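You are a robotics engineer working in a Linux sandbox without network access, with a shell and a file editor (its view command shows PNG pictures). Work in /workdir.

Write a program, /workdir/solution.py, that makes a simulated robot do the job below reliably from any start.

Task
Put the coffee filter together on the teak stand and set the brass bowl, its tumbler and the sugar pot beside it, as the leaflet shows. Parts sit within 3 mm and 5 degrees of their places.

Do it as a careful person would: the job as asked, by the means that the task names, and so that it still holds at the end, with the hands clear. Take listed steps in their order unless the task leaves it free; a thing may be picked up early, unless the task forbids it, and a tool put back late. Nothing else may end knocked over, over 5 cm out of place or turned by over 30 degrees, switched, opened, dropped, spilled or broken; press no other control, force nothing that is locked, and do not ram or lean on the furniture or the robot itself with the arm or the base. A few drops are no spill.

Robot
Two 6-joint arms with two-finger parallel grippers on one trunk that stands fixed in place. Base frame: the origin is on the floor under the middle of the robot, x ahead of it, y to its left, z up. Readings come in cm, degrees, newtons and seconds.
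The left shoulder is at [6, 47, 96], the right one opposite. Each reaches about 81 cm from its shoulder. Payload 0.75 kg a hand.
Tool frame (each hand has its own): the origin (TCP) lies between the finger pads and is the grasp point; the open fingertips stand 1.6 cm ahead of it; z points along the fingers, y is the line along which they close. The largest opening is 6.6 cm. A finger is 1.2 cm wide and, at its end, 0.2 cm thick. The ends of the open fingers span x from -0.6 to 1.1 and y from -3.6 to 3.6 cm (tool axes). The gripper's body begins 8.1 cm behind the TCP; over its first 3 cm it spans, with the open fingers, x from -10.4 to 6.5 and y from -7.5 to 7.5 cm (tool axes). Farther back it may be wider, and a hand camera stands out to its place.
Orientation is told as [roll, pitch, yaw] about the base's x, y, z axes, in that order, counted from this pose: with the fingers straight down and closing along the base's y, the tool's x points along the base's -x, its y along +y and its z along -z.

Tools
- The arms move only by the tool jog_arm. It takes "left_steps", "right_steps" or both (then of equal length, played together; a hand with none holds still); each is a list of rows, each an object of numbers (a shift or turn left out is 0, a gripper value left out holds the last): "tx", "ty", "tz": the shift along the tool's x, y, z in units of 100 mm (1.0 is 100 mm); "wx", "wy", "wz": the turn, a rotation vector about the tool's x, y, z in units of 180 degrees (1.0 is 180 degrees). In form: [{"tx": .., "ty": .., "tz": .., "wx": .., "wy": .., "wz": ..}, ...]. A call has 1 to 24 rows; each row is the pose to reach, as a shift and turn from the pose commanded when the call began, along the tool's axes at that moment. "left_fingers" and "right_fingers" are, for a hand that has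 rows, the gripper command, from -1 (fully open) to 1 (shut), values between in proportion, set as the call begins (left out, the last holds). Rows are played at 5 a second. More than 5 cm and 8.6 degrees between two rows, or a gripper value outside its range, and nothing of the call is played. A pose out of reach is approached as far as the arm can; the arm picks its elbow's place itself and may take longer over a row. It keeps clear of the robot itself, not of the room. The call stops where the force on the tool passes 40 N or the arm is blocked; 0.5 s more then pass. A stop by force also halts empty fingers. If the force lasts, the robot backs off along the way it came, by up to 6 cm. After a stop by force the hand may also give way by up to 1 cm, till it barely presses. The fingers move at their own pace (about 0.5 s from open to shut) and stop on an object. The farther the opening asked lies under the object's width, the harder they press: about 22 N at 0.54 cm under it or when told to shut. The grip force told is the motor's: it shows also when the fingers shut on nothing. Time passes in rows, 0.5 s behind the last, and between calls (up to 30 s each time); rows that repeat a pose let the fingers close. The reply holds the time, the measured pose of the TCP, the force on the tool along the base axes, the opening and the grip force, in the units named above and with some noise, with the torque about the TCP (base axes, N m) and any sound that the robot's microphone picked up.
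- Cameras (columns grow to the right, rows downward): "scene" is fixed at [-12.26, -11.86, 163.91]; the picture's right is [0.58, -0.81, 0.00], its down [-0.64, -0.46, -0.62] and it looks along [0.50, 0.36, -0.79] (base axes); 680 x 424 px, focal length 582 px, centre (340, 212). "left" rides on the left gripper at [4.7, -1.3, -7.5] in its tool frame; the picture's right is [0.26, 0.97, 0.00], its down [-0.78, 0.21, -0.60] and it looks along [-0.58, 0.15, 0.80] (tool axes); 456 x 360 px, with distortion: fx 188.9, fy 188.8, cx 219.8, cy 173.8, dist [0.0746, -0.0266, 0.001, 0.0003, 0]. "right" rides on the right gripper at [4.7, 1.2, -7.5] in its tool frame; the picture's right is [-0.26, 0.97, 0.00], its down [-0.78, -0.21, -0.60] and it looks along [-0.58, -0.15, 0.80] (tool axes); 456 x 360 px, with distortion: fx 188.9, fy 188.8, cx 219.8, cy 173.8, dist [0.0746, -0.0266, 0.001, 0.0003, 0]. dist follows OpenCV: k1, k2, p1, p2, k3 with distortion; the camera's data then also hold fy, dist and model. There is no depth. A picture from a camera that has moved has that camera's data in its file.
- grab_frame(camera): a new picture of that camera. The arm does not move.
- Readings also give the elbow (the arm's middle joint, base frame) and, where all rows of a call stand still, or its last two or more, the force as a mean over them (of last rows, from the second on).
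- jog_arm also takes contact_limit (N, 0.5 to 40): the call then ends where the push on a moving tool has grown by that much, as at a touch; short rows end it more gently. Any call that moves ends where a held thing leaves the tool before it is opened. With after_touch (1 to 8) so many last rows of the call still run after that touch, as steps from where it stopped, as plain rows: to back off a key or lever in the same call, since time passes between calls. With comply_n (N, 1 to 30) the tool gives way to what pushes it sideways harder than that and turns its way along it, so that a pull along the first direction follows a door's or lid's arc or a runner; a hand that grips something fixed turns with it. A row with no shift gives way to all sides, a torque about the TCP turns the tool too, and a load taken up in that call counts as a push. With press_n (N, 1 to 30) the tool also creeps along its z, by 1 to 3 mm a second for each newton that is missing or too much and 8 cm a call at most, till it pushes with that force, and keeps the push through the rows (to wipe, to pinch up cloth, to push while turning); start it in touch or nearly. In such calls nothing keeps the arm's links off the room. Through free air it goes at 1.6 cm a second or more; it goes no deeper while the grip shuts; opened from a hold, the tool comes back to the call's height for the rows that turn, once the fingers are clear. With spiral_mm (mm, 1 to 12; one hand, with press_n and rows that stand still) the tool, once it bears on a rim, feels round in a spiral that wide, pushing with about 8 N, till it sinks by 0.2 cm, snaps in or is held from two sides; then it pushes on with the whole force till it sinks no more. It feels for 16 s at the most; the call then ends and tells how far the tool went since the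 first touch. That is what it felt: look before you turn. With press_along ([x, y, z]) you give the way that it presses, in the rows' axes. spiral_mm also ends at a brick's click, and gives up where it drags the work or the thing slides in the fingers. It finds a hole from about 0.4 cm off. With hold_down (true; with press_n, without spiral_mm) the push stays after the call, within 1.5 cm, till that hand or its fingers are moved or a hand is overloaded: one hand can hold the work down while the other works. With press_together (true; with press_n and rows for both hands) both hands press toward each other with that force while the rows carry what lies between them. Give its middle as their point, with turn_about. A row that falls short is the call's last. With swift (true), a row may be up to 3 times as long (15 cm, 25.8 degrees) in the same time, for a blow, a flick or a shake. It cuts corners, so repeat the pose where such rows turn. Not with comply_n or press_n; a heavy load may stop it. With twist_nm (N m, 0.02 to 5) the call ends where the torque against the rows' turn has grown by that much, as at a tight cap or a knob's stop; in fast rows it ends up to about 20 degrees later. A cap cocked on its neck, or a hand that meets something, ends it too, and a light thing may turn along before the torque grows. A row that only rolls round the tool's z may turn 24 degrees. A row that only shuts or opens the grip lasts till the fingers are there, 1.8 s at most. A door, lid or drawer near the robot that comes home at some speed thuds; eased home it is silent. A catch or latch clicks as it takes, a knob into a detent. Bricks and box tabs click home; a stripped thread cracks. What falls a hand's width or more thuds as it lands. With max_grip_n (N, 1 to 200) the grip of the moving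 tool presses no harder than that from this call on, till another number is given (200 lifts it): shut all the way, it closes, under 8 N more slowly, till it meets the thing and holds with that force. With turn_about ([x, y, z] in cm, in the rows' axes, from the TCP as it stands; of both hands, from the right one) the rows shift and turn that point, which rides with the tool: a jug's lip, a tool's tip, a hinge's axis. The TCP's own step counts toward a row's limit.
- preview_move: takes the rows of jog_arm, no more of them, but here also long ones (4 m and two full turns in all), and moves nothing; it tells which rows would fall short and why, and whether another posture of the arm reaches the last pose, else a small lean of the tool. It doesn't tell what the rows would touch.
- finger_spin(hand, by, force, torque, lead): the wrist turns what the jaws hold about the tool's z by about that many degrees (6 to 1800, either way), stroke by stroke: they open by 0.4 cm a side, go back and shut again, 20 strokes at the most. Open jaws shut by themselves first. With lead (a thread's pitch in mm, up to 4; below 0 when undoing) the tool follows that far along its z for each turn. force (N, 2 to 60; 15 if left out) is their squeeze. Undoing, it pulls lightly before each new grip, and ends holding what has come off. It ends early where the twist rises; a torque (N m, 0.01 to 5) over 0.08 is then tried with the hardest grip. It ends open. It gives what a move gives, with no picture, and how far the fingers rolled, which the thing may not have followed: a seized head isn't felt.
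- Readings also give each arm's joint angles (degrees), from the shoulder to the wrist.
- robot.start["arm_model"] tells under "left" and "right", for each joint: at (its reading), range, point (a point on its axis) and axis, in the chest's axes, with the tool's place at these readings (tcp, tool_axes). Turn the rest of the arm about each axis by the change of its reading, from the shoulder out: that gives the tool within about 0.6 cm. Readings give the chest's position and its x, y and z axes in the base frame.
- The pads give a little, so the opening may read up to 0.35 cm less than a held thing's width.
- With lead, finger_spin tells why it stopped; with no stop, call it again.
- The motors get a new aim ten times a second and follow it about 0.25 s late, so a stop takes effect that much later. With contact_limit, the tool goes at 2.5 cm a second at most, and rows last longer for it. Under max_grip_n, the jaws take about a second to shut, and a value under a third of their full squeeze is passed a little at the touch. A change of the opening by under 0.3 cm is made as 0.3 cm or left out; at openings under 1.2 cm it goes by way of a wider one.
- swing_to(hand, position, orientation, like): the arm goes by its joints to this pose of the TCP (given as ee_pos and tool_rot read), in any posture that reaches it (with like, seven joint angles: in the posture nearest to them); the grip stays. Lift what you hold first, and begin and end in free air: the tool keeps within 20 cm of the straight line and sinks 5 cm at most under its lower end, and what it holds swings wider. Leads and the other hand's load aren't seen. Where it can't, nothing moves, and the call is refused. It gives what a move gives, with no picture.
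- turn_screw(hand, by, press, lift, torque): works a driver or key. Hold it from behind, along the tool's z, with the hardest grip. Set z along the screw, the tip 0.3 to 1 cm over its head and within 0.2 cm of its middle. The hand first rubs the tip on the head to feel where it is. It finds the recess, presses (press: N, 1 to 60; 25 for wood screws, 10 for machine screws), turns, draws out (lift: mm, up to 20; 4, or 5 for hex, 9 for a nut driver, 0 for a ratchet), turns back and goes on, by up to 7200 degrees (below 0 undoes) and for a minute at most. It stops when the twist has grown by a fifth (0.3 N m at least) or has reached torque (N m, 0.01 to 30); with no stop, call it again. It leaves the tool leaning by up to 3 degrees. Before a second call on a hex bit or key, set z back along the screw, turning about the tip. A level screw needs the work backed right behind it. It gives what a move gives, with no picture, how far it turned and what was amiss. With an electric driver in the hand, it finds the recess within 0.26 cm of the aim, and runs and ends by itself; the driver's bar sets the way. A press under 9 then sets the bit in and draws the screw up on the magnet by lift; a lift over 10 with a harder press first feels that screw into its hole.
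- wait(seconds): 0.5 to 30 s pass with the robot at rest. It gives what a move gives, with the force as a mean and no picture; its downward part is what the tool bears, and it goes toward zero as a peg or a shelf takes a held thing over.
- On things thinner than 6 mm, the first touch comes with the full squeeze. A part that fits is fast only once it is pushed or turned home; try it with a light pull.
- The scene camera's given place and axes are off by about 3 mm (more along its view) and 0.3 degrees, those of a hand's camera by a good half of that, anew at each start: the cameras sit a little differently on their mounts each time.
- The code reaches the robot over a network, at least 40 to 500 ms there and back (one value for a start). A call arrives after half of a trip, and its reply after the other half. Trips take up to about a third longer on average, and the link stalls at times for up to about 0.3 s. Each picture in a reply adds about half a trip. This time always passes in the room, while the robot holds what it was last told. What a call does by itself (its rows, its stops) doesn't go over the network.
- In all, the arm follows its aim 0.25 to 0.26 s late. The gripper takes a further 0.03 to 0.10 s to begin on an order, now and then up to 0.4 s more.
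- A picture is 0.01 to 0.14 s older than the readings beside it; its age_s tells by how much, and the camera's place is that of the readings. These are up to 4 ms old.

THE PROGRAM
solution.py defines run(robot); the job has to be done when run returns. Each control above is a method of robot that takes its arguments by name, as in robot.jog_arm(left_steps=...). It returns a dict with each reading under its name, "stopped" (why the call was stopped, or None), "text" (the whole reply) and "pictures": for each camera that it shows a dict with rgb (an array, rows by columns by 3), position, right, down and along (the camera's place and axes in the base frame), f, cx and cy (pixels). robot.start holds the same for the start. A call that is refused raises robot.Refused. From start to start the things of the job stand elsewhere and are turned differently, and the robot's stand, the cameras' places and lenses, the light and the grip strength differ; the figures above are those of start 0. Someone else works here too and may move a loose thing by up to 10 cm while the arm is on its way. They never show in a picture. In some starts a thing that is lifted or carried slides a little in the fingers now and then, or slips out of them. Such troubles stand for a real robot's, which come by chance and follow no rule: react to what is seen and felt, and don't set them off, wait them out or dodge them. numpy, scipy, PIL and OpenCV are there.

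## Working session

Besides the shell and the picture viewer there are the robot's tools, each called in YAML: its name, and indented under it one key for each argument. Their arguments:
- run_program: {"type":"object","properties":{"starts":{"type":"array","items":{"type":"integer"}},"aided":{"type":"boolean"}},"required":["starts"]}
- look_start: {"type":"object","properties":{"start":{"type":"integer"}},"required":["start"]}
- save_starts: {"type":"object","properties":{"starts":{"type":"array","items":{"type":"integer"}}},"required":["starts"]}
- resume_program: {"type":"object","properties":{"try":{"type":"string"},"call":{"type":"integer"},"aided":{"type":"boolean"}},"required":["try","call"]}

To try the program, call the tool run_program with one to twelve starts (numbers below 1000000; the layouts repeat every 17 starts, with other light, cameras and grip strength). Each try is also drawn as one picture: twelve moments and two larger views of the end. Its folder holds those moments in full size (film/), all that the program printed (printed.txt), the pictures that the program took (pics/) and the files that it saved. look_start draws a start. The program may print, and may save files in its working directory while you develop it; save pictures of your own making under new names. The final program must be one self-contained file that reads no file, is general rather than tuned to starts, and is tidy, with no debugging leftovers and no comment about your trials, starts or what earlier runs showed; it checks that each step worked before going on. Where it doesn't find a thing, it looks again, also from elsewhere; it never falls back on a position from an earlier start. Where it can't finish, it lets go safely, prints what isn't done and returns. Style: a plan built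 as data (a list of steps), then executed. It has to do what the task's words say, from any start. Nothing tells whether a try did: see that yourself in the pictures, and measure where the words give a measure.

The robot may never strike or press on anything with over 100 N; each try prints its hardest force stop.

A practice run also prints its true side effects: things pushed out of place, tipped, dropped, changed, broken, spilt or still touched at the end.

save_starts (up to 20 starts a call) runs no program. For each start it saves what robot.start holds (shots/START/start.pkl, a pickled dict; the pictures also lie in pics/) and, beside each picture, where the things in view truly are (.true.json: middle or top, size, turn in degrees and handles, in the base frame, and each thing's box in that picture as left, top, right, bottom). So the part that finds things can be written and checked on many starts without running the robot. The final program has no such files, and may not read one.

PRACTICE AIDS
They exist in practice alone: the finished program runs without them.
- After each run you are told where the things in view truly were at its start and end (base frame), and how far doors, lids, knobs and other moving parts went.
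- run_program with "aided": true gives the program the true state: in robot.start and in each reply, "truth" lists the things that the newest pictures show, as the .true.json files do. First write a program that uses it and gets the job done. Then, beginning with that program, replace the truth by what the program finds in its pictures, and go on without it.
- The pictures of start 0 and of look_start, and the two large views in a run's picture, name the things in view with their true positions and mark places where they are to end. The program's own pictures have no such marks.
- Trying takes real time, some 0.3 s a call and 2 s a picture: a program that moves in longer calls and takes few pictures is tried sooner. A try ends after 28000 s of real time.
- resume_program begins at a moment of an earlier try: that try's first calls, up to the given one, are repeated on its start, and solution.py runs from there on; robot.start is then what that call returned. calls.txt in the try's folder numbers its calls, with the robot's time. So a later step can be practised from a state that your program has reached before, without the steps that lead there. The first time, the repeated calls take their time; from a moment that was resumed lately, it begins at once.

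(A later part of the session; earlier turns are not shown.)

run_program:
  starts: [234,235,236,237,238,239,240,241,242,243,244,245]

```text
start 234: the program ran to its end; ended at 491 s after 278 calls; force stops 0; side effects: none; picture: runs/032_start234/film.png
truly, at the start (base frame, cm): empty lower pot middle [48.8, 37.1, 79.0], turned -83.0 degrees; upper coffee pot middle [39.4, 35.3, 79.6], turned -87.0 degrees; coffee plunger middle [37.3, 27.2, 78.0], turned -53.0 degrees; filter lid middle [36.9, 16.4, 77.3], turned -81.0 degrees; brass bowl middle [50.0, -2.7, 78.0], turned -90.0 degrees; brass tumbler middle [38.6, 5.6, 79.7], turned -112.0 degrees; sugar pot middle [37.5, -5.7, 78.1], turned -150.0 degrees; cucumber round middle [40.8, -14.3, 77.5], turned 52.0 degrees; cucumber round middle [40.8, -21.8, 77.5], turned 115.0 degrees; tomato round middle [48.2, -18.0, 77.6], turned 134.0 degrees; tomato ketchup bottle flip lid middle [62.5, 20.0, 96.0], turned to -0.0 degrees (shut 0.0, open 150.0); pale wooden board middle [44.5, -25.5, 76.6], turned -90.0 degrees; tomato round middle [48.2, -25.5, 77.6], turned 6.0 degrees; cucumber round middle [40.8, -29.2, 77.5], turned -11.0 degrees; teak coffee stand middle [50.5, 17.3, 76.9], turned -90.0 degrees; tomato ketchup bottle middle [62.5, 20.0, 85.8], turned 82.0 degrees
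truly, at the end (base frame, cm): empty lower pot middle [50.5, 26.9, 80.0], turned -127.0 degrees; upper coffee pot middle [50.5, 26.9, 85.6], turned -130.0 degrees; filter lid middle [50.4, 26.9, 89.6], turned -94.0 degrees; brass bowl middle [50.5, 17.2, 79.0], turned -2.0 degrees; brass tumbler middle [50.5, 17.2, 81.1], turned -132.0 degrees; sugar pot middle [50.4, 7.8, 79.1], turned -111.0 degrees; cucumber round middle [40.8, -36.8, 77.5], turned 139.0 degrees; cucumber round middle [40.8, -29.2, 77.5], turned -11.0 degrees; leaflet middle [44.6, 63.8, 89.3], turned -91.0 degrees; tomato round middle [48.2, -33.0, 77.6], turned -83.0 degrees; cucumber round middle [40.8, -21.8, 77.5], turned 115.0 degrees; pale wooden board middle [44.5, -25.5, 76.6], turned -90.0 degrees; tomato round middle [48.2, -25.5, 77.6], turned 6.0 degrees
truly, parts that move: tomato ketchup bottle flip lid turns from 0 (shut) to 150 (open) degrees: -0 at the start, -0 to -0 on the way, -0 at the end; dial turns from 0 (shut) to 355 (open) degrees: 0 at the start, 0 to 0 on the way, 0 at the end; lunch box lid turns from 0 (shut) to 105 (open) degrees: -0 at the start, -0 to -0 on the way, -0 at the end
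All parts are in their places.

start 235: the program ran to its end; ended at 385 s after 288 calls; force stops 0; side effects: none; picture: runs/032_start235/film.png
truly, at the start (base frame, cm): empty lower pot middle [44.8, 21.1, 79.0], turned -97.0 degrees; upper coffee pot middle [34.5, 21.0, 79.6], turned -93.0 degrees; coffee plunger middle [32.5, 13.8, 78.0], turned -93.0 degrees; filter lid middle [34.3, 4.4, 77.3], turned 103.0 degrees; brass bowl middle [44.7, -18.2, 78.0], turned 89.0 degrees; brass tumbler middle [31.2, -5.5, 79.7], turned -25.0 degrees; sugar pot middle [32.3, -15.5, 78.1], turned 165.0 degrees; cucumber round middle [35.8, -29.3, 77.5], turned 52.0 degrees; tomato round middle [43.2, -33.0, 77.6], turned 134.0 degrees; cucumber round middle [35.8, -36.8, 77.5], turned 115.0 degrees; tomato ketchup bottle flip lid middle [57.5, 5.0, 96.0], turned to -0.0 degrees (shut 0.0, open 150.0); small steel dip bowl middle [56.2, -15.0, 77.8], turned 90.0 degrees; tomato round middle [43.2, -40.5, 77.6], turned 6.0 degrees; pale wooden board middle [39.5, -40.5, 76.6], turned -90.0 degrees; cucumber round middle [35.8, -44.2, 77.5], turned -11.0 degrees; teak coffee stand middle [45.5, 2.3, 76.9], turned -90.0 degrees
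truly, at the end (base frame, cm): empty lower pot middle [45.5, 11.8, 80.0], turned -138.0 degrees; upper coffee pot middle [45.5, 11.8, 85.6], turned -127.0 degrees; filter lid middle [45.5, 11.8, 89.6], turned 132.0 degrees; brass bowl middle [45.6, 2.3, 79.0], turned 86.0 degrees; brass tumbler middle [45.4, 2.1, 81.1], turned -53.0 degrees; sugar pot middle [45.5, -7.3, 79.1], turned -169.0 degrees; leaflet middle [39.4, 48.5, 89.3], turned -90.0 degrees; cucumber round middle [35.8, -44.2, 77.5], turned -11.0 degrees; cucumber round middle [35.8, -36.8, 77.5], turned 115.0 degrees; cucumber round middle [35.8, -51.8, 77.5], turned 139.0 degrees; pale wooden board middle [39.5, -40.5, 76.6], turned -90.0 degrees; cucumber round middle [35.8, -29.3, 77.5], turned 52.0 degrees; tomato round middle [43.2, -40.5, 77.6], turned 6.0 degrees; tomato round middle [43.2, -48.0, 77.6], turned -83.0 degrees; tomato round middle [43.2, -33.0, 77.6], turned 134.0 degrees
truly, parts that move: tomato ketchup bottle flip lid turns from 0 (shut) to 150 (open) degrees: -0 at the start, -0 to -0 on the way, -0 at the end; dial turns from 0 (shut) to 355 (open) degrees: 0 at the start, 0 to 0 on the way, 0 at the end; lunch box lid turns from 0 (shut) to 105 (open) degrees: -0 at the start, -0 to -0 on the way, -0 at the end
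All parts are in their places.

start 236: the program ran to its end; ended at 546 s after 349 calls; force stops 0; side effects: none; picture: runs/032_start236/film.png
truly, at the start (base frame, cm): empty lower pot middle [44.7, 22.5, 79.0], turned -87.0 degrees; upper coffee pot middle [31.2, 21.9, 79.6], turned -138.0 degrees; coffee plunger middle [29.6, 12.6, 78.0], turned 160.0 degrees; filter lid middle [32.7, 1.7, 77.3], turned -99.0 degrees; brass bowl middle [43.6, -18.1, 78.0], turned -88.0 degrees; brass tumbler middle [32.5, -7.8, 79.7], turned -109.0 degrees; sugar pot middle [32.7, -17.0, 78.1], turned -89.0 degrees; tomato ketchup bottle flip lid middle [57.5, 5.0, 96.0], turned to -0.0 degrees (shut 0.0, open 150.0); dial middle [56.0, 18.0, 80.8], turned to 0.0 degrees (shut 0.0, open 355.0); tomato ketchup bottle middle [57.5, 5.0, 85.8], turned 82.0 degrees; teak coffee stand middle [45.5, 2.3, 76.9], turned -90.0 degrees; kitchen timer middle [56.0, 18.0, 77.7], turned 90.0 degrees; cucumber round middle [35.8, -29.2, 77.5], turned 52.0 degrees; tiny steel salt bowl middle [59.8, -4.5, 77.4], turned 90.0 degrees; small steel dip bowl middle [56.2, -15.0, 77.8], turned 90.0 degrees; leaflet middle [39.4, 48.5, 89.3], turned -90.0 degrees
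truly, at the end (base frame, cm): empty lower pot middle [45.4, 11.8, 80.0], turned -128.0 degrees; upper coffee pot middle [45.4, 11.8, 85.6], turned -180.0 degrees; filter lid middle [45.5, 11.8, 89.6], turned -70.0 degrees; brass bowl middle [45.4, 2.2, 79.0], turned -98.0 degrees; brass tumbler middle [45.6, 2.2, 81.1], turned -133.0 degrees; sugar pot middle [45.5, -7.4, 79.1], turned -64.0 degrees; leaflet middle [39.4, 48.5, 89.3], turned -90.0 degrees; cucumber round middle [35.8, -44.2, 77.5], turned -11.0 degrees; cucumber round middle [35.8, -36.7, 77.5], turned 115.0 degrees; cucumber round middle [35.8, -51.8, 77.5], turned 139.0 degrees; pale wooden board middle [39.5, -40.5, 76.6], turned -90.0 degrees; cucumber round middle [35.8, -29.2, 77.5], turned 52.0 degrees; tomato round middle [43.2, -40.5, 77.6], turned 6.0 degrees; tomato round middle [43.2, -48.0, 77.6], turned -83.0 degrees; tomato round middle [43.2, -33.0, 77.6], turned 134.0 degrees
truly, parts that move: tomato ketchup bottle flip lid turns from 0 (shut) to 150 (open) degrees: -0 at the start, -0 to -0 on the way, -0 at the end; dial turns from 0 (shut) to 355 (open) degrees: 0 at the start, 0 to 0 on the way, 0 at the end; lunch box lid turns from 0 (shut) to 105 (open) degrees: -0 at the start, -0 to -0 on the way, -0 at the end
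Setback: the upper pot is not where it was
Setback: the brass tumbler does not sit right
All parts are in their places.

start 237: the program ran to its end; ended at 423 s after 309 calls; force stops 0; side effects: none; picture: runs/032_start237/film.png
truly, at the start (base frame, cm): empty lower pot middle [53.7, 22.5, 79.0], turned -85.0 degrees; upper coffee pot middle [44.0, 20.8, 79.6], turned -90.0 degrees; coffee plunger middle [45.4, 12.7, 78.0], turned -86.0 degrees; filter lid middle [40.2, 3.2, 77.3], turned -172.0 degrees; brass bowl middle [55.9, -17.8, 78.0], turned -89.0 degrees; brass tumbler middle [42.1, -10.1, 79.7], turned -103.0 degrees; sugar pot middle [42.2, -18.9, 78.1], turned 73.0 degrees; teak coffee stand middle [55.5, 2.3, 76.9], turned -90.0 degrees; tomato ketchup bottle flip lid middle [67.5, 5.0, 96.0], turned to -0.0 degrees (shut 0.0, open 150.0); dial middle [66.0, 18.0, 80.8], turned to 0.0 degrees (shut 0.0, open 355.0); cucumber round middle [45.8, -29.3, 77.5], turned 52.0 degrees; tomato ketchup bottle middle [67.5, 5.0, 85.8], turned 82.0 degrees; leaflet middle [49.4, 48.5, 89.3], turned -90.0 degrees; kitchen timer middle [66.0, 18.0, 77.7], turned 90.0 degrees; cucumber round middle [45.8, -36.8, 77.5], turned 115.0 degrees
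truly, at the end (base frame, cm): empty lower pot middle [55.4, 11.8, 80.0], turned -131.0 degrees; upper coffee pot middle [55.4, 11.9, 85.6], turned -125.0 degrees; filter lid middle [55.5, 11.9, 89.6], turned -172.0 degrees; brass bowl middle [55.5, 2.3, 79.0], turned -60.0 degrees; brass tumbler middle [55.5, 2.3, 81.1], turned -69.0 degrees; sugar pot middle [55.5, -7.4, 79.1], turned 91.0 degrees; leaflet middle [49.4, 48.5, 89.3], turned -90.0 degrees; cucumber round middle [45.8, -44.2, 77.5], turned -11.0 degrees; cucumber round middle [45.8, -36.8, 77.5], turned 115.0 degrees; cucumber round middle [45.8, -51.8, 77.5], turned 139.0 degrees; cucumber round middle [45.8, -29.3, 77.5], turned 52.0 degrees; pale wooden board middle [49.5, -40.5, 76.6], turned -90.0 degrees; tomato round middle [53.2, -40.5, 77.6], turned 6.0 degrees; tomato round middle [53.2, -48.0, 77.6], turned -83.0 degrees; tomato round middle [53.2, -33.0, 77.6], turned 134.0 degrees
truly, parts that move: tomato ketchup bottle flip lid turns from 0 (shut) to 150 (open) degrees: -0 at the start, -0 to -0 on the way, -0 at the end; dial turns from 0 (shut) to 355 (open) degrees: 0 at the start, 0 to 0 on the way, 0 at the end; lunch box lid turns from 0 (shut) to 105 (open) degrees: -0 at the start, -0 to -0 on the way, -0 at the end
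All parts are in their places.

start 238: the program ran to its end; ended at 372 s after 288 calls; force stops 0; side effects: none; picture: runs/032_start238/film.png
truly, at the start (base frame, cm): empty lower pot middle [49.4, 37.9, 79.0], turned -92.0 degrees; upper coffee pot middle [37.1, 35.2, 79.6], turned -159.0 degrees; coffee plunger middle [38.7, 25.5, 78.0], turned -96.0 degrees; filter lid middle [39.0, 18.1, 77.3], turned -90.0 degrees; brass bowl middle [50.3, -3.5, 78.0], turned -90.0 degrees; brass tumbler middle [36.7, 10.2, 79.7], turned -91.0 degrees; sugar pot middle [36.8, -0.6, 78.1], turned 114.0 degrees; tomato ketchup bottle flip lid middle [62.5, 20.0, 96.0], turned to -0.0 degrees (shut 0.0, open 150.0); dial middle [61.0, 33.0, 80.8], turned to 0.0 degrees (shut 0.0, open 355.0); kitchen timer middle [61.0, 33.0, 77.7], turned 90.0 degrees; tomato ketchup bottle middle [62.5, 20.0, 85.8], turned 82.0 degrees; cucumber round middle [40.8, -14.2, 77.5], turned 52.0 degrees; leaflet middle [44.3, 63.5, 89.3], turned -90.0 degrees; teak coffee stand middle [50.5, 17.3, 76.9], turned -90.0 degrees; cucumber round middle [40.8, -21.7, 77.5], turned 115.0 degrees; lunch box lid middle [77.0, 37.3, 82.7], turned to -0.0 degrees (shut 0.0, open 105.0)
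truly, at the end (base frame, cm): empty lower pot middle [50.4, 27.0, 80.0], turned -135.0 degrees; upper coffee pot middle [50.4, 26.9, 85.6], turned 139.0 degrees; filter lid middle [50.5, 26.9, 89.6], turned -72.0 degrees; brass bowl middle [50.4, 17.3, 79.0], turned -2.0 degrees; brass tumbler middle [50.4, 17.3, 81.1], turned -112.0 degrees; sugar pot middle [50.5, 7.7, 79.1], turned 123.0 degrees; cucumber round middle [40.8, -36.8, 77.5], turned 139.0 degrees; leaflet middle [44.3, 63.5, 89.3], turned -90.0 degrees; cucumber round middle [40.8, -29.2, 77.5], turned -11.0 degrees; tomato round middle [48.2, -32.9, 77.6], turned -83.0 degrees; cucumber round middle [40.8, -21.7, 77.5], turned 115.0 degrees; pale wooden board middle [44.5, -25.5, 76.6], turned -90.0 degrees; tomato round middle [48.2, -25.5, 77.6], turned 6.0 degrees
truly, parts that move: tomato ketchup bottle flip lid turns from 0 (shut) to 150 (open) degrees: -0 at the start, -0 to -0 on the way, -0 at the end; dial turns from 0 (shut) to 355 (open) degrees: 0 at the start, 0 to 0 on the way, 0 at the end; lunch box lid turns from 0 (shut) to 105 (open) degrees: -0 at the start, -0 to -0 on the way, -0 at the end
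All parts are in their places.

start 239: the program ran to its end; ended at 440 s after 301 calls; force stops 0; side effects: none; picture: runs/032_start239/film.png
truly, at the start (base frame, cm): empty lower pot middle [50.0, 36.9, 79.0], turned -80.0 degrees; upper coffee pot middle [37.0, 36.0, 79.6], turned 112.0 degrees; coffee plunger middle [36.0, 27.0, 78.0], turned -99.0 degrees; filter lid middle [38.1, 16.8, 77.3], turned -103.0 degrees; brass bowl middle [50.3, -4.1, 78.0], turned 93.0 degrees; brass tumbler middle [35.9, 7.8, 79.7], turned -91.0 degrees; sugar pot middle [37.2, -0.6, 78.1], turned 15.0 degrees; cucumber round middle [40.8, -14.3, 77.5], turned 52.0 degrees; dial middle [61.0, 33.0, 80.8], turned to 0.0 degrees (shut 0.0, open 355.0); tomato round middle [48.2, -18.0, 77.6], turned 134.0 degrees; teak coffee stand middle [50.5, 17.3, 76.9], turned -90.0 degrees; cucumber round middle [40.8, -21.8, 77.5], turned 115.0 degrees; kitchen timer middle [61.0, 33.0, 77.7], turned 90.0 degrees; tomato ketchup bottle middle [62.5, 20.0, 85.8], turned 82.0 degrees; small steel dip bowl middle [61.2, 0.0, 77.8], turned 90.0 degrees; leaflet middle [44.4, 63.5, 89.3], turned -90.0 degrees
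truly, at the end (base frame, cm): empty lower pot middle [50.5, 26.8, 80.0], turned -113.0 degrees; upper coffee pot middle [50.5, 26.9, 85.6], turned 70.0 degrees; filter lid middle [50.5, 26.9, 89.6], turned -106.0 degrees; brass bowl middle [50.4, 17.2, 79.0], turned -177.0 degrees; brass tumbler middle [50.5, 17.2, 81.1], turned -110.0 degrees; sugar pot middle [50.5, 7.7, 79.1], turned 25.0 degrees; cucumber round middle [40.8, -36.8, 77.5], turned 139.0 degrees; cucumber round middle [40.8, -29.2, 77.5], turned -11.0 degrees; leaflet middle [44.4, 63.5, 89.3], turned -90.0 degrees; tomato round middle [48.2, -33.0, 77.6], turned -83.0 degrees; cucumber round middle [40.8, -21.8, 77.5], turned 115.0 degrees; pale wooden board middle [44.5, -25.5, 76.6], turned -90.0 degrees; tomato round middle [48.2, -25.5, 77.6], turned 6.0 degrees
truly, parts that move: dial turns from 0 (shut) to 355 (open) degrees: 0 at the start, 0 to 0 on the way, 0 at the end; tomato ketchup bottle flip lid turns from 0 (shut) to 150 (open) degrees: -0 at the start, -0 to -0 on the way, -0 at the end; lunch box lid turns from 0 (shut) to 105 (open) degrees: -0 at the start, -0 to -0 on the way, -0 at the end
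Setback: the plunger is not where it was
All parts are in their places.

start 240: the program ran to its end; ended at 478 s after 325 calls; force stops 0; side effects: none; picture: runs/032_start240/film.png
truly, at the start (base frame, cm): empty lower pot middle [47.0, 36.3, 79.0], turned -94.0 degrees; upper coffee pot middle [39.0, 35.8, 79.6], turned -90.0 degrees; coffee plunger middle [37.7, 27.5, 78.0], turned -72.0 degrees; filter lid middle [32.6, 17.5, 77.3], turned -122.0 degrees; brass bowl middle [48.9, -4.1, 78.0], turned -80.0 degrees; brass tumbler middle [36.9, 6.8, 79.7], turned -6.0 degrees; sugar pot middle [37.1, -1.8, 78.1], turned -24.0 degrees; tomato ketchup bottle flip lid middle [62.5, 20.0, 96.0], turned to -0.0 degrees (shut 0.0, open 150.0); teak coffee stand middle [50.5, 17.3, 76.9], turned -90.0 degrees; cucumber round middle [40.8, -14.3, 77.5], turned 52.0 degrees; tomato ketchup bottle middle [62.5, 20.0, 85.8], turned 82.0 degrees; dial middle [61.0, 33.0, 80.8], turned to 0.0 degrees (shut 0.0, open 355.0); cucumber round middle [40.8, -21.8, 77.5], turned 115.0 degrees; kitchen timer middle [61.0, 33.0, 77.7], turned 90.0 degrees; tomato round middle [48.2, -18.0, 77.6], turned 134.0 degrees; pale wooden board middle [44.5, -25.5, 76.6], turned -90.0 degrees
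truly, at the end (base frame, cm): empty lower pot middle [50.6, 26.9, 80.0], turned 130.0 degrees; upper coffee pot middle [50.6, 26.9, 85.6], turned -144.0 degrees; filter lid middle [50.6, 26.9, 89.6], turned -127.0 degrees; brass bowl middle [50.5, 17.2, 79.0], turned 9.0 degrees; brass tumbler middle [50.6, 17.3, 81.1], turned -45.0 degrees; sugar pot middle [50.5, 7.6, 79.1], turned -6.0 degrees; cucumber round middle [40.8, -36.8, 77.5], turned 139.0 degrees; leaflet middle [44.4, 63.5, 89.3], turned -90.0 degrees; tomato round middle [48.2, -33.0, 77.6], turned -83.0 degrees; cucumber round middle [40.8, -21.8, 77.5], turned 115.0 degrees; pale wooden board middle [44.5, -25.5, 76.6], turned -90.0 degrees; tomato round middle [48.2, -25.5, 77.6], turned 6.0 degrees
truly, parts that move: tomato ketchup bottle flip lid turns from 0 (shut) to 150 (open) degrees: -0 at the start, -0 to -0 on the way, -0 at the end; dial turns from 0 (shut) to 355 (open) degrees: 0 at the start, 0 to 0 on the way, 0 at the end; lunch box lid turns from 0 (shut) to 105 (open) degrees: -0 at the start, -0 to -0 on the way, -0 at the end
Setback: the upper pot is not where it was
All parts are in their places.

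start 241: the program ran to its end; ended at 911 s after 398 calls; force stops 0; side effects: none; picture: runs/032_start241/film.png
truly, at the start (base frame, cm): empty lower pot middle [50.2, 36.7, 79.0], turned -81.0 degrees; upper coffee pot middle [39.0, 35.8, 79.6], turned -90.0 degrees; coffee plunger middle [36.8, 25.9, 78.0], turned -170.0 degrees; filter lid middle [39.0, 18.1, 77.3], turned -90.0 degrees; brass bowl middle [50.0, -2.7, 78.0], turned -90.0 degrees; brass tumbler middle [37.0, 9.7, 79.7], turned -80.0 degrees; sugar pot middle [39.4, 0.4, 78.1], turned 96.0 degrees; cucumber round middle [40.8, -14.3, 77.5], turned 52.0 degrees; cucumber round middle [40.8, -21.8, 77.5], turned 115.0 degrees; tomato round middle [48.2, -18.0, 77.6], turned 134.0 degrees; tomato ketchup bottle flip lid middle [62.5, 20.0, 96.0], turned to -0.0 degrees (shut 0.0, open 150.0); pale wooden board middle [44.5, -25.5, 76.6], turned -90.0 degrees; tomato round middle [48.2, -25.5, 77.6], turned 6.0 degrees; teak coffee stand middle [50.5, 17.3, 76.9], turned -90.0 degrees; small steel dip bowl middle [61.2, 0.0, 77.8], turned 90.0 degrees; cucumber round middle [40.8, -29.2, 77.5], turned -11.0 degrees
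truly, at the end (base frame, cm): empty lower pot middle [50.4, 27.0, 80.0], turned -117.0 degrees; upper coffee pot middle [50.3, 27.0, 85.6], turned -129.0 degrees; filter lid middle [50.4, 27.0, 89.6], turned -57.0 degrees; brass bowl middle [50.4, 17.2, 79.0], turned -10.0 degrees; brass tumbler middle [50.5, 17.2, 81.1], turned -115.0 degrees; sugar pot middle [50.4, 7.7, 79.1], turned 44.0 degrees; cucumber round middle [40.8, -36.8, 77.5], turned 139.0 degrees; leaflet middle [44.4, 63.5, 89.3], turned -90.0 degrees; tomato round middle [48.2, -33.0, 77.6], turned -83.0 degrees; cucumber round middle [40.8, -21.8, 77.5], turned 115.0 degrees; pale wooden board middle [44.5, -25.5, 76.6], turned -90.0 degrees; tomato round middle [48.2, -25.5, 77.6], turned 6.0 degrees
truly, parts that move: tomato ketchup bottle flip lid turns from 0 (shut) to 150 (open) degrees: -0 at the start, -0 to -0 on the way, -0 at the end; dial turns from 0 (shut) to 355 (open) degrees: 0 at the start, 0 to 0 on the way, 0 at the end; lunch box lid turns from 0 (shut) to 105 (open) degrees: -0 at the start, -0 to -0 on the way, -0 at the end
Setback: the sugar pot is not seen in the hand
Setback: the sugar pot is not where it was
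Setback: no grasp serves for the sugar pot
Setback: no grasp serves for the sugar pot
All parts are in their places.

start 242: the program ran to its end; ended at 494 s after 322 calls; force stops 0; side effects: none; picture: runs/032_start242/film.png
truly, at the start (base frame, cm): empty lower pot middle [45.0, 21.9, 79.0], turned -83.0 degrees; upper coffee pot middle [30.2, 22.6, 79.6], turned -13.0 degrees; coffee plunger middle [29.7, 12.5, 78.0], turned 10.0 degrees; filter lid middle [33.2, 1.2, 77.3], turned -85.0 degrees; brass bowl middle [45.0, -17.7, 78.0], turned -90.0 degrees; brass tumbler middle [33.6, -8.1, 79.7], turned -96.0 degrees; sugar pot middle [32.6, -18.4, 78.1], turned -46.0 degrees; tomato ketchup bottle flip lid middle [57.5, 5.0, 96.0], turned to -0.0 degrees (shut 0.0, open 150.0); tomato ketchup bottle middle [57.5, 5.0, 85.8], turned 82.0 degrees; dial middle [56.0, 18.0, 80.8], turned to 0.0 degrees (shut 0.0, open 355.0); teak coffee stand middle [45.5, 2.3, 76.9], turned -90.0 degrees; kitchen timer middle [56.0, 18.0, 77.7], turned 90.0 degrees; cucumber round middle [35.8, -29.3, 77.5], turned 52.0 degrees; tomato round middle [43.2, -33.0, 77.6], turned 134.0 degrees; cucumber round middle [35.8, -36.8, 77.5], turned 115.0 degrees; tiny steel salt bowl middle [59.8, -4.5, 77.4], turned 90.0 degrees
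truly, at the end (base frame, cm): empty lower pot middle [45.6, 11.8, 80.0], turned -125.0 degrees; upper coffee pot middle [45.5, 11.8, 85.6], turned -15.0 degrees; filter lid middle [45.6, 11.8, 89.6], turned -66.0 degrees; brass bowl middle [45.6, 2.3, 79.0], turned -90.0 degrees; brass tumbler middle [45.7, 2.3, 81.1], turned -125.0 degrees; sugar pot middle [45.5, -7.4, 79.1], turned -22.0 degrees; leaflet middle [39.6, 48.7, 89.3], turned -89.0 degrees; cucumber round middle [35.8, -44.2, 77.5], turned -11.0 degrees; cucumber round middle [35.8, -36.8, 77.5], turned 115.0 degrees; cucumber round middle [35.8, -51.8, 77.5], turned 139.0 degrees; pale wooden board middle [39.5, -40.5, 76.6], turned -90.0 degrees; cucumber round middle [35.8, -29.3, 77.5], turned 52.0 degrees; tomato round middle [43.2, -40.5, 77.6], turned 6.0 degrees; tomato round middle [43.2, -48.0, 77.6], turned -83.0 degrees; tomato round middle [43.2, -33.0, 77.6], turned 134.0 degrees
truly, parts that move: tomato ketchup bottle flip lid turns from 0 (shut) to 150 (open) degrees: -0 at the start, -0 to -0 on the way, -0 at the end; dial turns from 0 (shut) to 355 (open) degrees: 0 at the start, 0 to 0 on the way, 0 at the end; lunch box lid turns from 0 (shut) to 105 (open) degrees: -0 at the start, -0 to -0 on the way, -0 at the end
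Setback: the upper pot is not where it was
All parts are in their places.

start 243: the program ran to its end; ended at 502 s after 313 calls; force stops 0; side effects: none; picture: runs/032_start243/film.png
truly, at the start (base frame, cm): empty lower pot middle [48.9, 36.2, 79.0], turned -89.0 degrees; upper coffee pot middle [38.3, 35.9, 79.6], turned 3.0 degrees; coffee plunger middle [36.5, 26.5, 78.0], turned 169.0 degrees; filter lid middle [36.4, 18.7, 77.3], turned -93.0 degrees; brass bowl middle [50.0, -2.7, 78.0], turned -90.0 degrees; brass tumbler middle [36.7, 7.1, 79.7], turned -77.0 degrees; sugar pot middle [37.4, -2.6, 78.1], turned -17.0 degrees; cucumber round middle [40.8, -14.3, 77.5], turned 52.0 degrees; cucumber round middle [40.8, -21.8, 77.5], turned 115.0 degrees; tomato round middle [48.2, -18.0, 77.6], turned 134.0 degrees; tomato ketchup bottle flip lid middle [62.5, 20.0, 96.0], turned to -0.0 degrees (shut 0.0, open 150.0); pale wooden board middle [44.5, -25.5, 76.6], turned -90.0 degrees; teak coffee stand middle [50.5, 17.3, 76.9], turned -90.0 degrees; small steel dip bowl middle [61.2, 0.0, 77.8], turned 90.0 degrees; cucumber round middle [40.8, -29.2, 77.5], turned -11.0 degrees; tomato ketchup bottle middle [62.5, 20.0, 85.8], turned 82.0 degrees
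truly, at the end (base frame, cm): empty lower pot middle [50.5, 26.9, 80.0], turned -106.0 degrees; upper coffee pot middle [50.5, 26.8, 85.6], turned -41.0 degrees; filter lid middle [50.6, 26.9, 89.6], turned -108.0 degrees; brass bowl middle [50.5, 17.2, 79.0], turned -12.0 degrees; brass tumbler middle [50.5, 17.2, 81.1], turned -99.0 degrees; sugar pot middle [50.5, 7.7, 79.1], turned -8.0 degrees; cucumber round middle [40.8, -36.8, 77.5], turned 139.0 degrees; cucumber round middle [40.8, -29.2, 77.5], turned -11.0 degrees; leaflet middle [44.4, 63.5, 89.3], turned -90.0 degrees; tomato round middle [48.2, -33.0, 77.6], turned -83.0 degrees; cucumber round middle [40.8, -21.8, 77.5], turned 115.0 degrees; pale wooden board middle [44.5, -25.5, 76.6], turned -90.0 degrees; tomato round middle [48.2, -25.5, 77.6], turned 6.0 degrees
truly, parts that move: tomato ketchup bottle flip lid turns from 0 (shut) to 150 (open) degrees: -0 at the start, -0 to -0 on the way, -0 at the end; dial turns from 0 (shut) to 355 (open) degrees: 0 at the start, 0 to 0 on the way, 0 at the end; lunch box lid turns from 0 (shut) to 105 (open) degrees: -0 at the start, -0 to -0 on the way, -0 at the end; sandwich press switch turns from -7 (shut) to 7 (open) degrees: -7 at the start, -7 to -7 on the way, -7 at the end
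Setback: the lower pot is not where it was
All parts are in their places.

start 244: the program ran to its end; ended at 481 s after 307 calls; force stops 0; side effects: none; picture: runs/032_start244/film.png
truly, at the start (base frame, cm): empty lower pot middle [44.5, 20.8, 79.0], turned -90.0 degrees; upper coffee pot middle [34.1, 20.3, 79.6], turned -86.0 degrees; coffee plunger middle [32.4, 11.0, 78.0], turned -99.0 degrees; filter lid middle [31.8, 1.2, 77.3], turned -98.0 degrees; brass bowl middle [45.2, -18.3, 78.0], turned -90.0 degrees; brass tumbler middle [31.7, -8.8, 79.7], turned -87.0 degrees; sugar pot middle [31.2, -20.6, 78.1], turned -76.0 degrees; cucumber round middle [35.8, -29.3, 77.5], turned 52.0 degrees; tomato round middle [43.2, -33.0, 77.6], turned 134.0 degrees; tomato ketchup bottle flip lid middle [57.5, 5.0, 96.0], turned to -0.0 degrees (shut 0.0, open 150.0); cucumber round middle [35.8, -36.8, 77.5], turned 115.0 degrees; small steel dip bowl middle [56.2, -15.0, 77.8], turned 90.0 degrees; tomato round middle [43.2, -40.5, 77.6], turned 6.0 degrees; pale wooden board middle [39.5, -40.5, 76.6], turned -90.0 degrees; teak coffee stand middle [45.5, 2.3, 76.9], turned -90.0 degrees; cucumber round middle [35.8, -44.2, 77.5], turned -11.0 degrees
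truly, at the end (base frame, cm): empty lower pot middle [45.5, 11.9, 80.0], turned -131.0 degrees; upper coffee pot middle [45.4, 11.9, 85.6], turned -107.0 degrees; filter lid middle [45.4, 11.9, 89.6], turned -89.0 degrees; brass bowl middle [45.5, 2.2, 79.0], turned -41.0 degrees; brass tumbler middle [45.6, 2.2, 81.1], turned -116.0 degrees; sugar pot middle [45.4, -7.4, 79.1], turned -53.0 degrees; leaflet middle [39.4, 48.5, 89.3], turned -90.0 degrees; cucumber round middle [35.8, -44.2, 77.5], turned -11.0 degrees; cucumber round middle [35.8, -36.8, 77.5], turned 115.0 degrees; cucumber round middle [35.8, -51.8, 77.5], turned 139.0 degrees; pale wooden board middle [39.5, -40.5, 76.6], turned -90.0 degrees; cucumber round middle [35.8, -29.3, 77.5], turned 52.0 degrees; tomato round middle [43.2, -40.5, 77.6], turned 6.0 degrees; tomato round middle [43.2, -48.0, 77.6], turned -83.0 degrees; tomato round middle [43.2, -33.0, 77.6], turned 134.0 degrees
truly, parts that move: tomato ketchup bottle flip lid turns from 0 (shut) to 150 (open) degrees: -0 at the start, -0 to -0 on the way, -0 at the end; dial turns from 0 (shut) to 355 (open) degrees: 0 at the start, 0 to 0 on the way, 0 at the end; lunch box lid turns from 0 (shut) to 105 (open) degrees: -0 at the start, -0 to -0 on the way, -0 at the end
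Setback: the brass bowl is not where it was
All parts are in their places.

start 245: the program ran to its end; ended at 475 s after 336 calls; force stops 0; side effects: none; picture: runs/032_start245/film.png
truly, at the start (base frame, cm): empty lower pot middle [43.3, 22.5, 79.0], turned -170.0 degrees; upper coffee pot middle [34.0, 20.8, 79.6], turned -90.0 degrees; coffee plunger middle [33.0, 13.3, 78.0], turned -4.0 degrees; filter lid middle [33.6, 3.7, 77.3], turned -83.0 degrees; brass bowl middle [45.7, -18.2, 78.0], turned -93.0 degrees; brass tumbler middle [34.5, -7.3, 79.7], turned -82.0 degrees; sugar pot middle [32.7, -15.9, 78.1], turned 88.0 degrees; tomato ketchup bottle flip lid middle [57.5, 5.0, 96.0], turned to -0.0 degrees (shut 0.0, open 150.0); teak coffee stand middle [45.5, 2.3, 76.9], turned -90.0 degrees; dial middle [56.0, 18.0, 80.8], turned to 0.0 degrees (shut 0.0, open 355.0); cucumber round middle [35.8, -29.3, 77.5], turned 52.0 degrees; tomato ketchup bottle middle [57.5, 5.0, 85.8], turned 82.0 degrees; kitchen timer middle [56.0, 18.0, 77.7], turned 90.0 degrees; leaflet middle [39.4, 48.5, 89.3], turned -90.0 degrees; cucumber round middle [35.8, -36.8, 77.5], turned 115.0 degrees; small steel dip bowl middle [56.2, -15.0, 77.8], turned 90.0 degrees
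truly, at the end (base frame, cm): empty lower pot middle [45.4, 11.8, 80.0], turned 147.0 degrees; upper coffee pot middle [45.3, 11.8, 85.6], turned -134.0 degrees; filter lid middle [45.4, 11.8, 89.6], turned -94.0 degrees; brass bowl middle [45.5, 2.2, 79.0], turned -60.0 degrees; brass tumbler middle [45.5, 2.1, 81.1], turned -113.0 degrees; sugar pot middle [45.4, -7.3, 79.1], turned 113.0 degrees; leaflet middle [39.4, 48.5, 89.3], turned -90.0 degrees; cucumber round middle [35.8, -44.2, 77.5], turned -11.0 degrees; cucumber round middle [35.8, -36.8, 77.5], turned 115.0 degrees; cucumber round middle [35.8, -51.8, 77.5], turned 139.0 degrees; cucumber round middle [35.8, -29.3, 77.5], turned 52.0 degrees; pale wooden board middle [39.5, -40.5, 76.6], turned -90.0 degrees; tomato round middle [43.2, -40.5, 77.6], turned 6.0 degrees; tomato round middle [43.2, -48.0, 77.6], turned -83.0 degrees; tomato round middle [43.2, -33.0, 77.6], turned 134.0 degrees
truly, parts that move: tomato ketchup bottle flip lid turns from 0 (shut) to 150 (open) degrees: -0 at the start, -0 to -0 on the way, -0 at the end; dial turns from 0 (shut) to 355 (open) degrees: 0 at the start, 0 to 0 on the way, 0 at the end; lunch box lid turns from 0 (shut) to 105 (open) degrees: -0 at the start, -0 to -0 on the way, -0 at the end
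Setback: the upper pot is not where it was
All parts are in their places.
```

```bash
cd /workdir; md5sum solution.py; cat runs/032_start241/printed.txt; ls runs/032_start241; ls runs/032_start241/pics | wc -l; ls runs/032_start241/pics | tail -100 | tr '\n' ' '; echo; sed -n 255,400p runs/032_start241/calls.txt | cut -c1-110 | awk 'NR%1==0' | head -60; cat dev/multi.py
```

```text
d8664ceacf1bcf135a9655d7fbf4939e  solution.py
Setback: the sugar pot is not seen in the hand
Setback: the sugar pot is not where it was
Setback: no grasp serves for the sugar pot
Setback: no grasp serves for the sugar pot
All parts are in their places.
calls.txt
film
film.png
pics
printed.txt
solution.py
276
280_left.json 280_left.png 282_left.json 282_left.png 285_left.json 285_left.png 292_left.json 292_left.png 294_left.json 294_left.png 296_left.json 296_left.png 303_right.json 303_right.png 305_right.json 305_right.png 311_left.json 311_left.png 313_left.json 313_left.png 317_left.json 317_left.png 325_right.json 325_right.png 333_left.json 333_left.png 336_left.json 336_left.png 338_left.json 338_left.png 344_right.json 344_right.png 346_right.json 346_right.png 352_left.json 352_left.png 354_left.json 354_left.png 356_left.json 356_left.png 359_left.json 359_left.png 361_left.json 361_left.png 366_right.json 366_right.png 368_right.json 368_right.png 374_left.json 374_left.png 376_left.json 376_left.png 379_left.json 379_left.png 381_left.json 381_left.png 383_left.json 383_left.png 389_right.json 389_right.png 391_right.json 391_right.png 397_left.json 397_left.png 399_left.json 399_left.png 401_left.json 401_left.png 404_left.json 404_left.png 411_left.json 411_left.png 413_left.json 413_left.png 416_left.json 416_left.png 418_left.json 418_left.png 420_left.json 420_left.png 422_left.json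 422_left.png 423_left.json 423_left.png 425_left.json 425_left.png 428_left.json 428_left.png 431_left.json 431_left.png 439_left.json 439_left.png 442_left.json 442_left.png 444_left.json 444_left.png 447_left.json 447_left.png 449_left.json 449_left.png 
255 476.1 s jog_arm
256 477.5 s jog_arm
257 480.4 s jog_arm
258 483.2 s jog_arm
259 488.4 s jog_arm
260 488.9 s grab_frame
261 494.3 s jog_arm
262 494.8 s grab_frame
263 501.1 s jog_arm
264 503.9 s jog_arm
265 506.7 s jog_arm
266 510.6 s jog_arm
267 511.0 s grab_frame
268 514.9 s jog_arm
269 515.3 s grab_frame
270 546.8 s jog_arm
271 548.2 s jog_arm
272 548.7 s grab_frame
273 565.4 s jog_arm
274 567.8 s jog_arm
275 570.6 s jog_arm
276 573.5 s jog_arm
277 579.5 s jog_arm
278 583.1 s jog_arm
279 583.6 s grab_frame
280 585.8 s jog_arm
281 588.4 s jog_arm
282 594.4 s jog_arm
283 596.6 s jog_arm
284 599.4 s jog_arm
285 602.2 s jog_arm
286 607.4 s jog_arm
287 608.0 s grab_frame
288 612.3 s jog_arm
289 612.8 s grab_frame
290 616.2 s jog_arm
291 616.6 s grab_frame
292 623.0 s jog_arm
293 624.4 s jog_arm
294 627.2 s jog_arm
295 630.0 s jog_arm
296 635.2 s jog_arm
297 635.8 s grab_frame
298 641.1 s jog_arm
299 641.6 s grab_frame
300 647.9 s jog_arm
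301 650.8 s jog_arm
302 653.7 s jog_arm
303 657.5 s jog_arm
304 658.0 s grab_frame
305 661.8 s jog_arm
306 662.3 s grab_frame
307 679.3 s jog_arm
308 679.8 s grab_frame
309 684.1 s jog_arm
310 684.6 s grab_frame
311 688.2 s jog_arm
312 688.7 s grab_frame
313 694.4 s jog_arm
314 697.2 s jog_arm
"""python multi.py run/call[:box] ... -> pics/crop.png"""
from lib import *
ims=[]; labels=[]
for a in sys.argv[1:]:
    r,a=a.split('/'); D=load(r); i,_,b=a.partition(':'); im=pic_data(D,int(i)-1)['rgb']
    if b:
        x0,y0,x1,y1=map(int,b.split(',')); im=im[y0:y1,x0:x1]
    s=min(570/im.shape[1],450/im.shape[0])
    im=cv2.resize(((im/255.)**.6*255).astype('uint8'),None,fx=s,fy=s,interpolation=cv2.INTER_CUBIC)
    o=np.zeros((450,570,3),'uint8'); o[:im.shape[0],:im.shape[1]]=im; ims.append(o); labels.append(r[4:]+'/'+i)
montage(ims,'/workdir/pics/crop.png',cols=3 if len(ims)>4 else 2,labels=labels)
```

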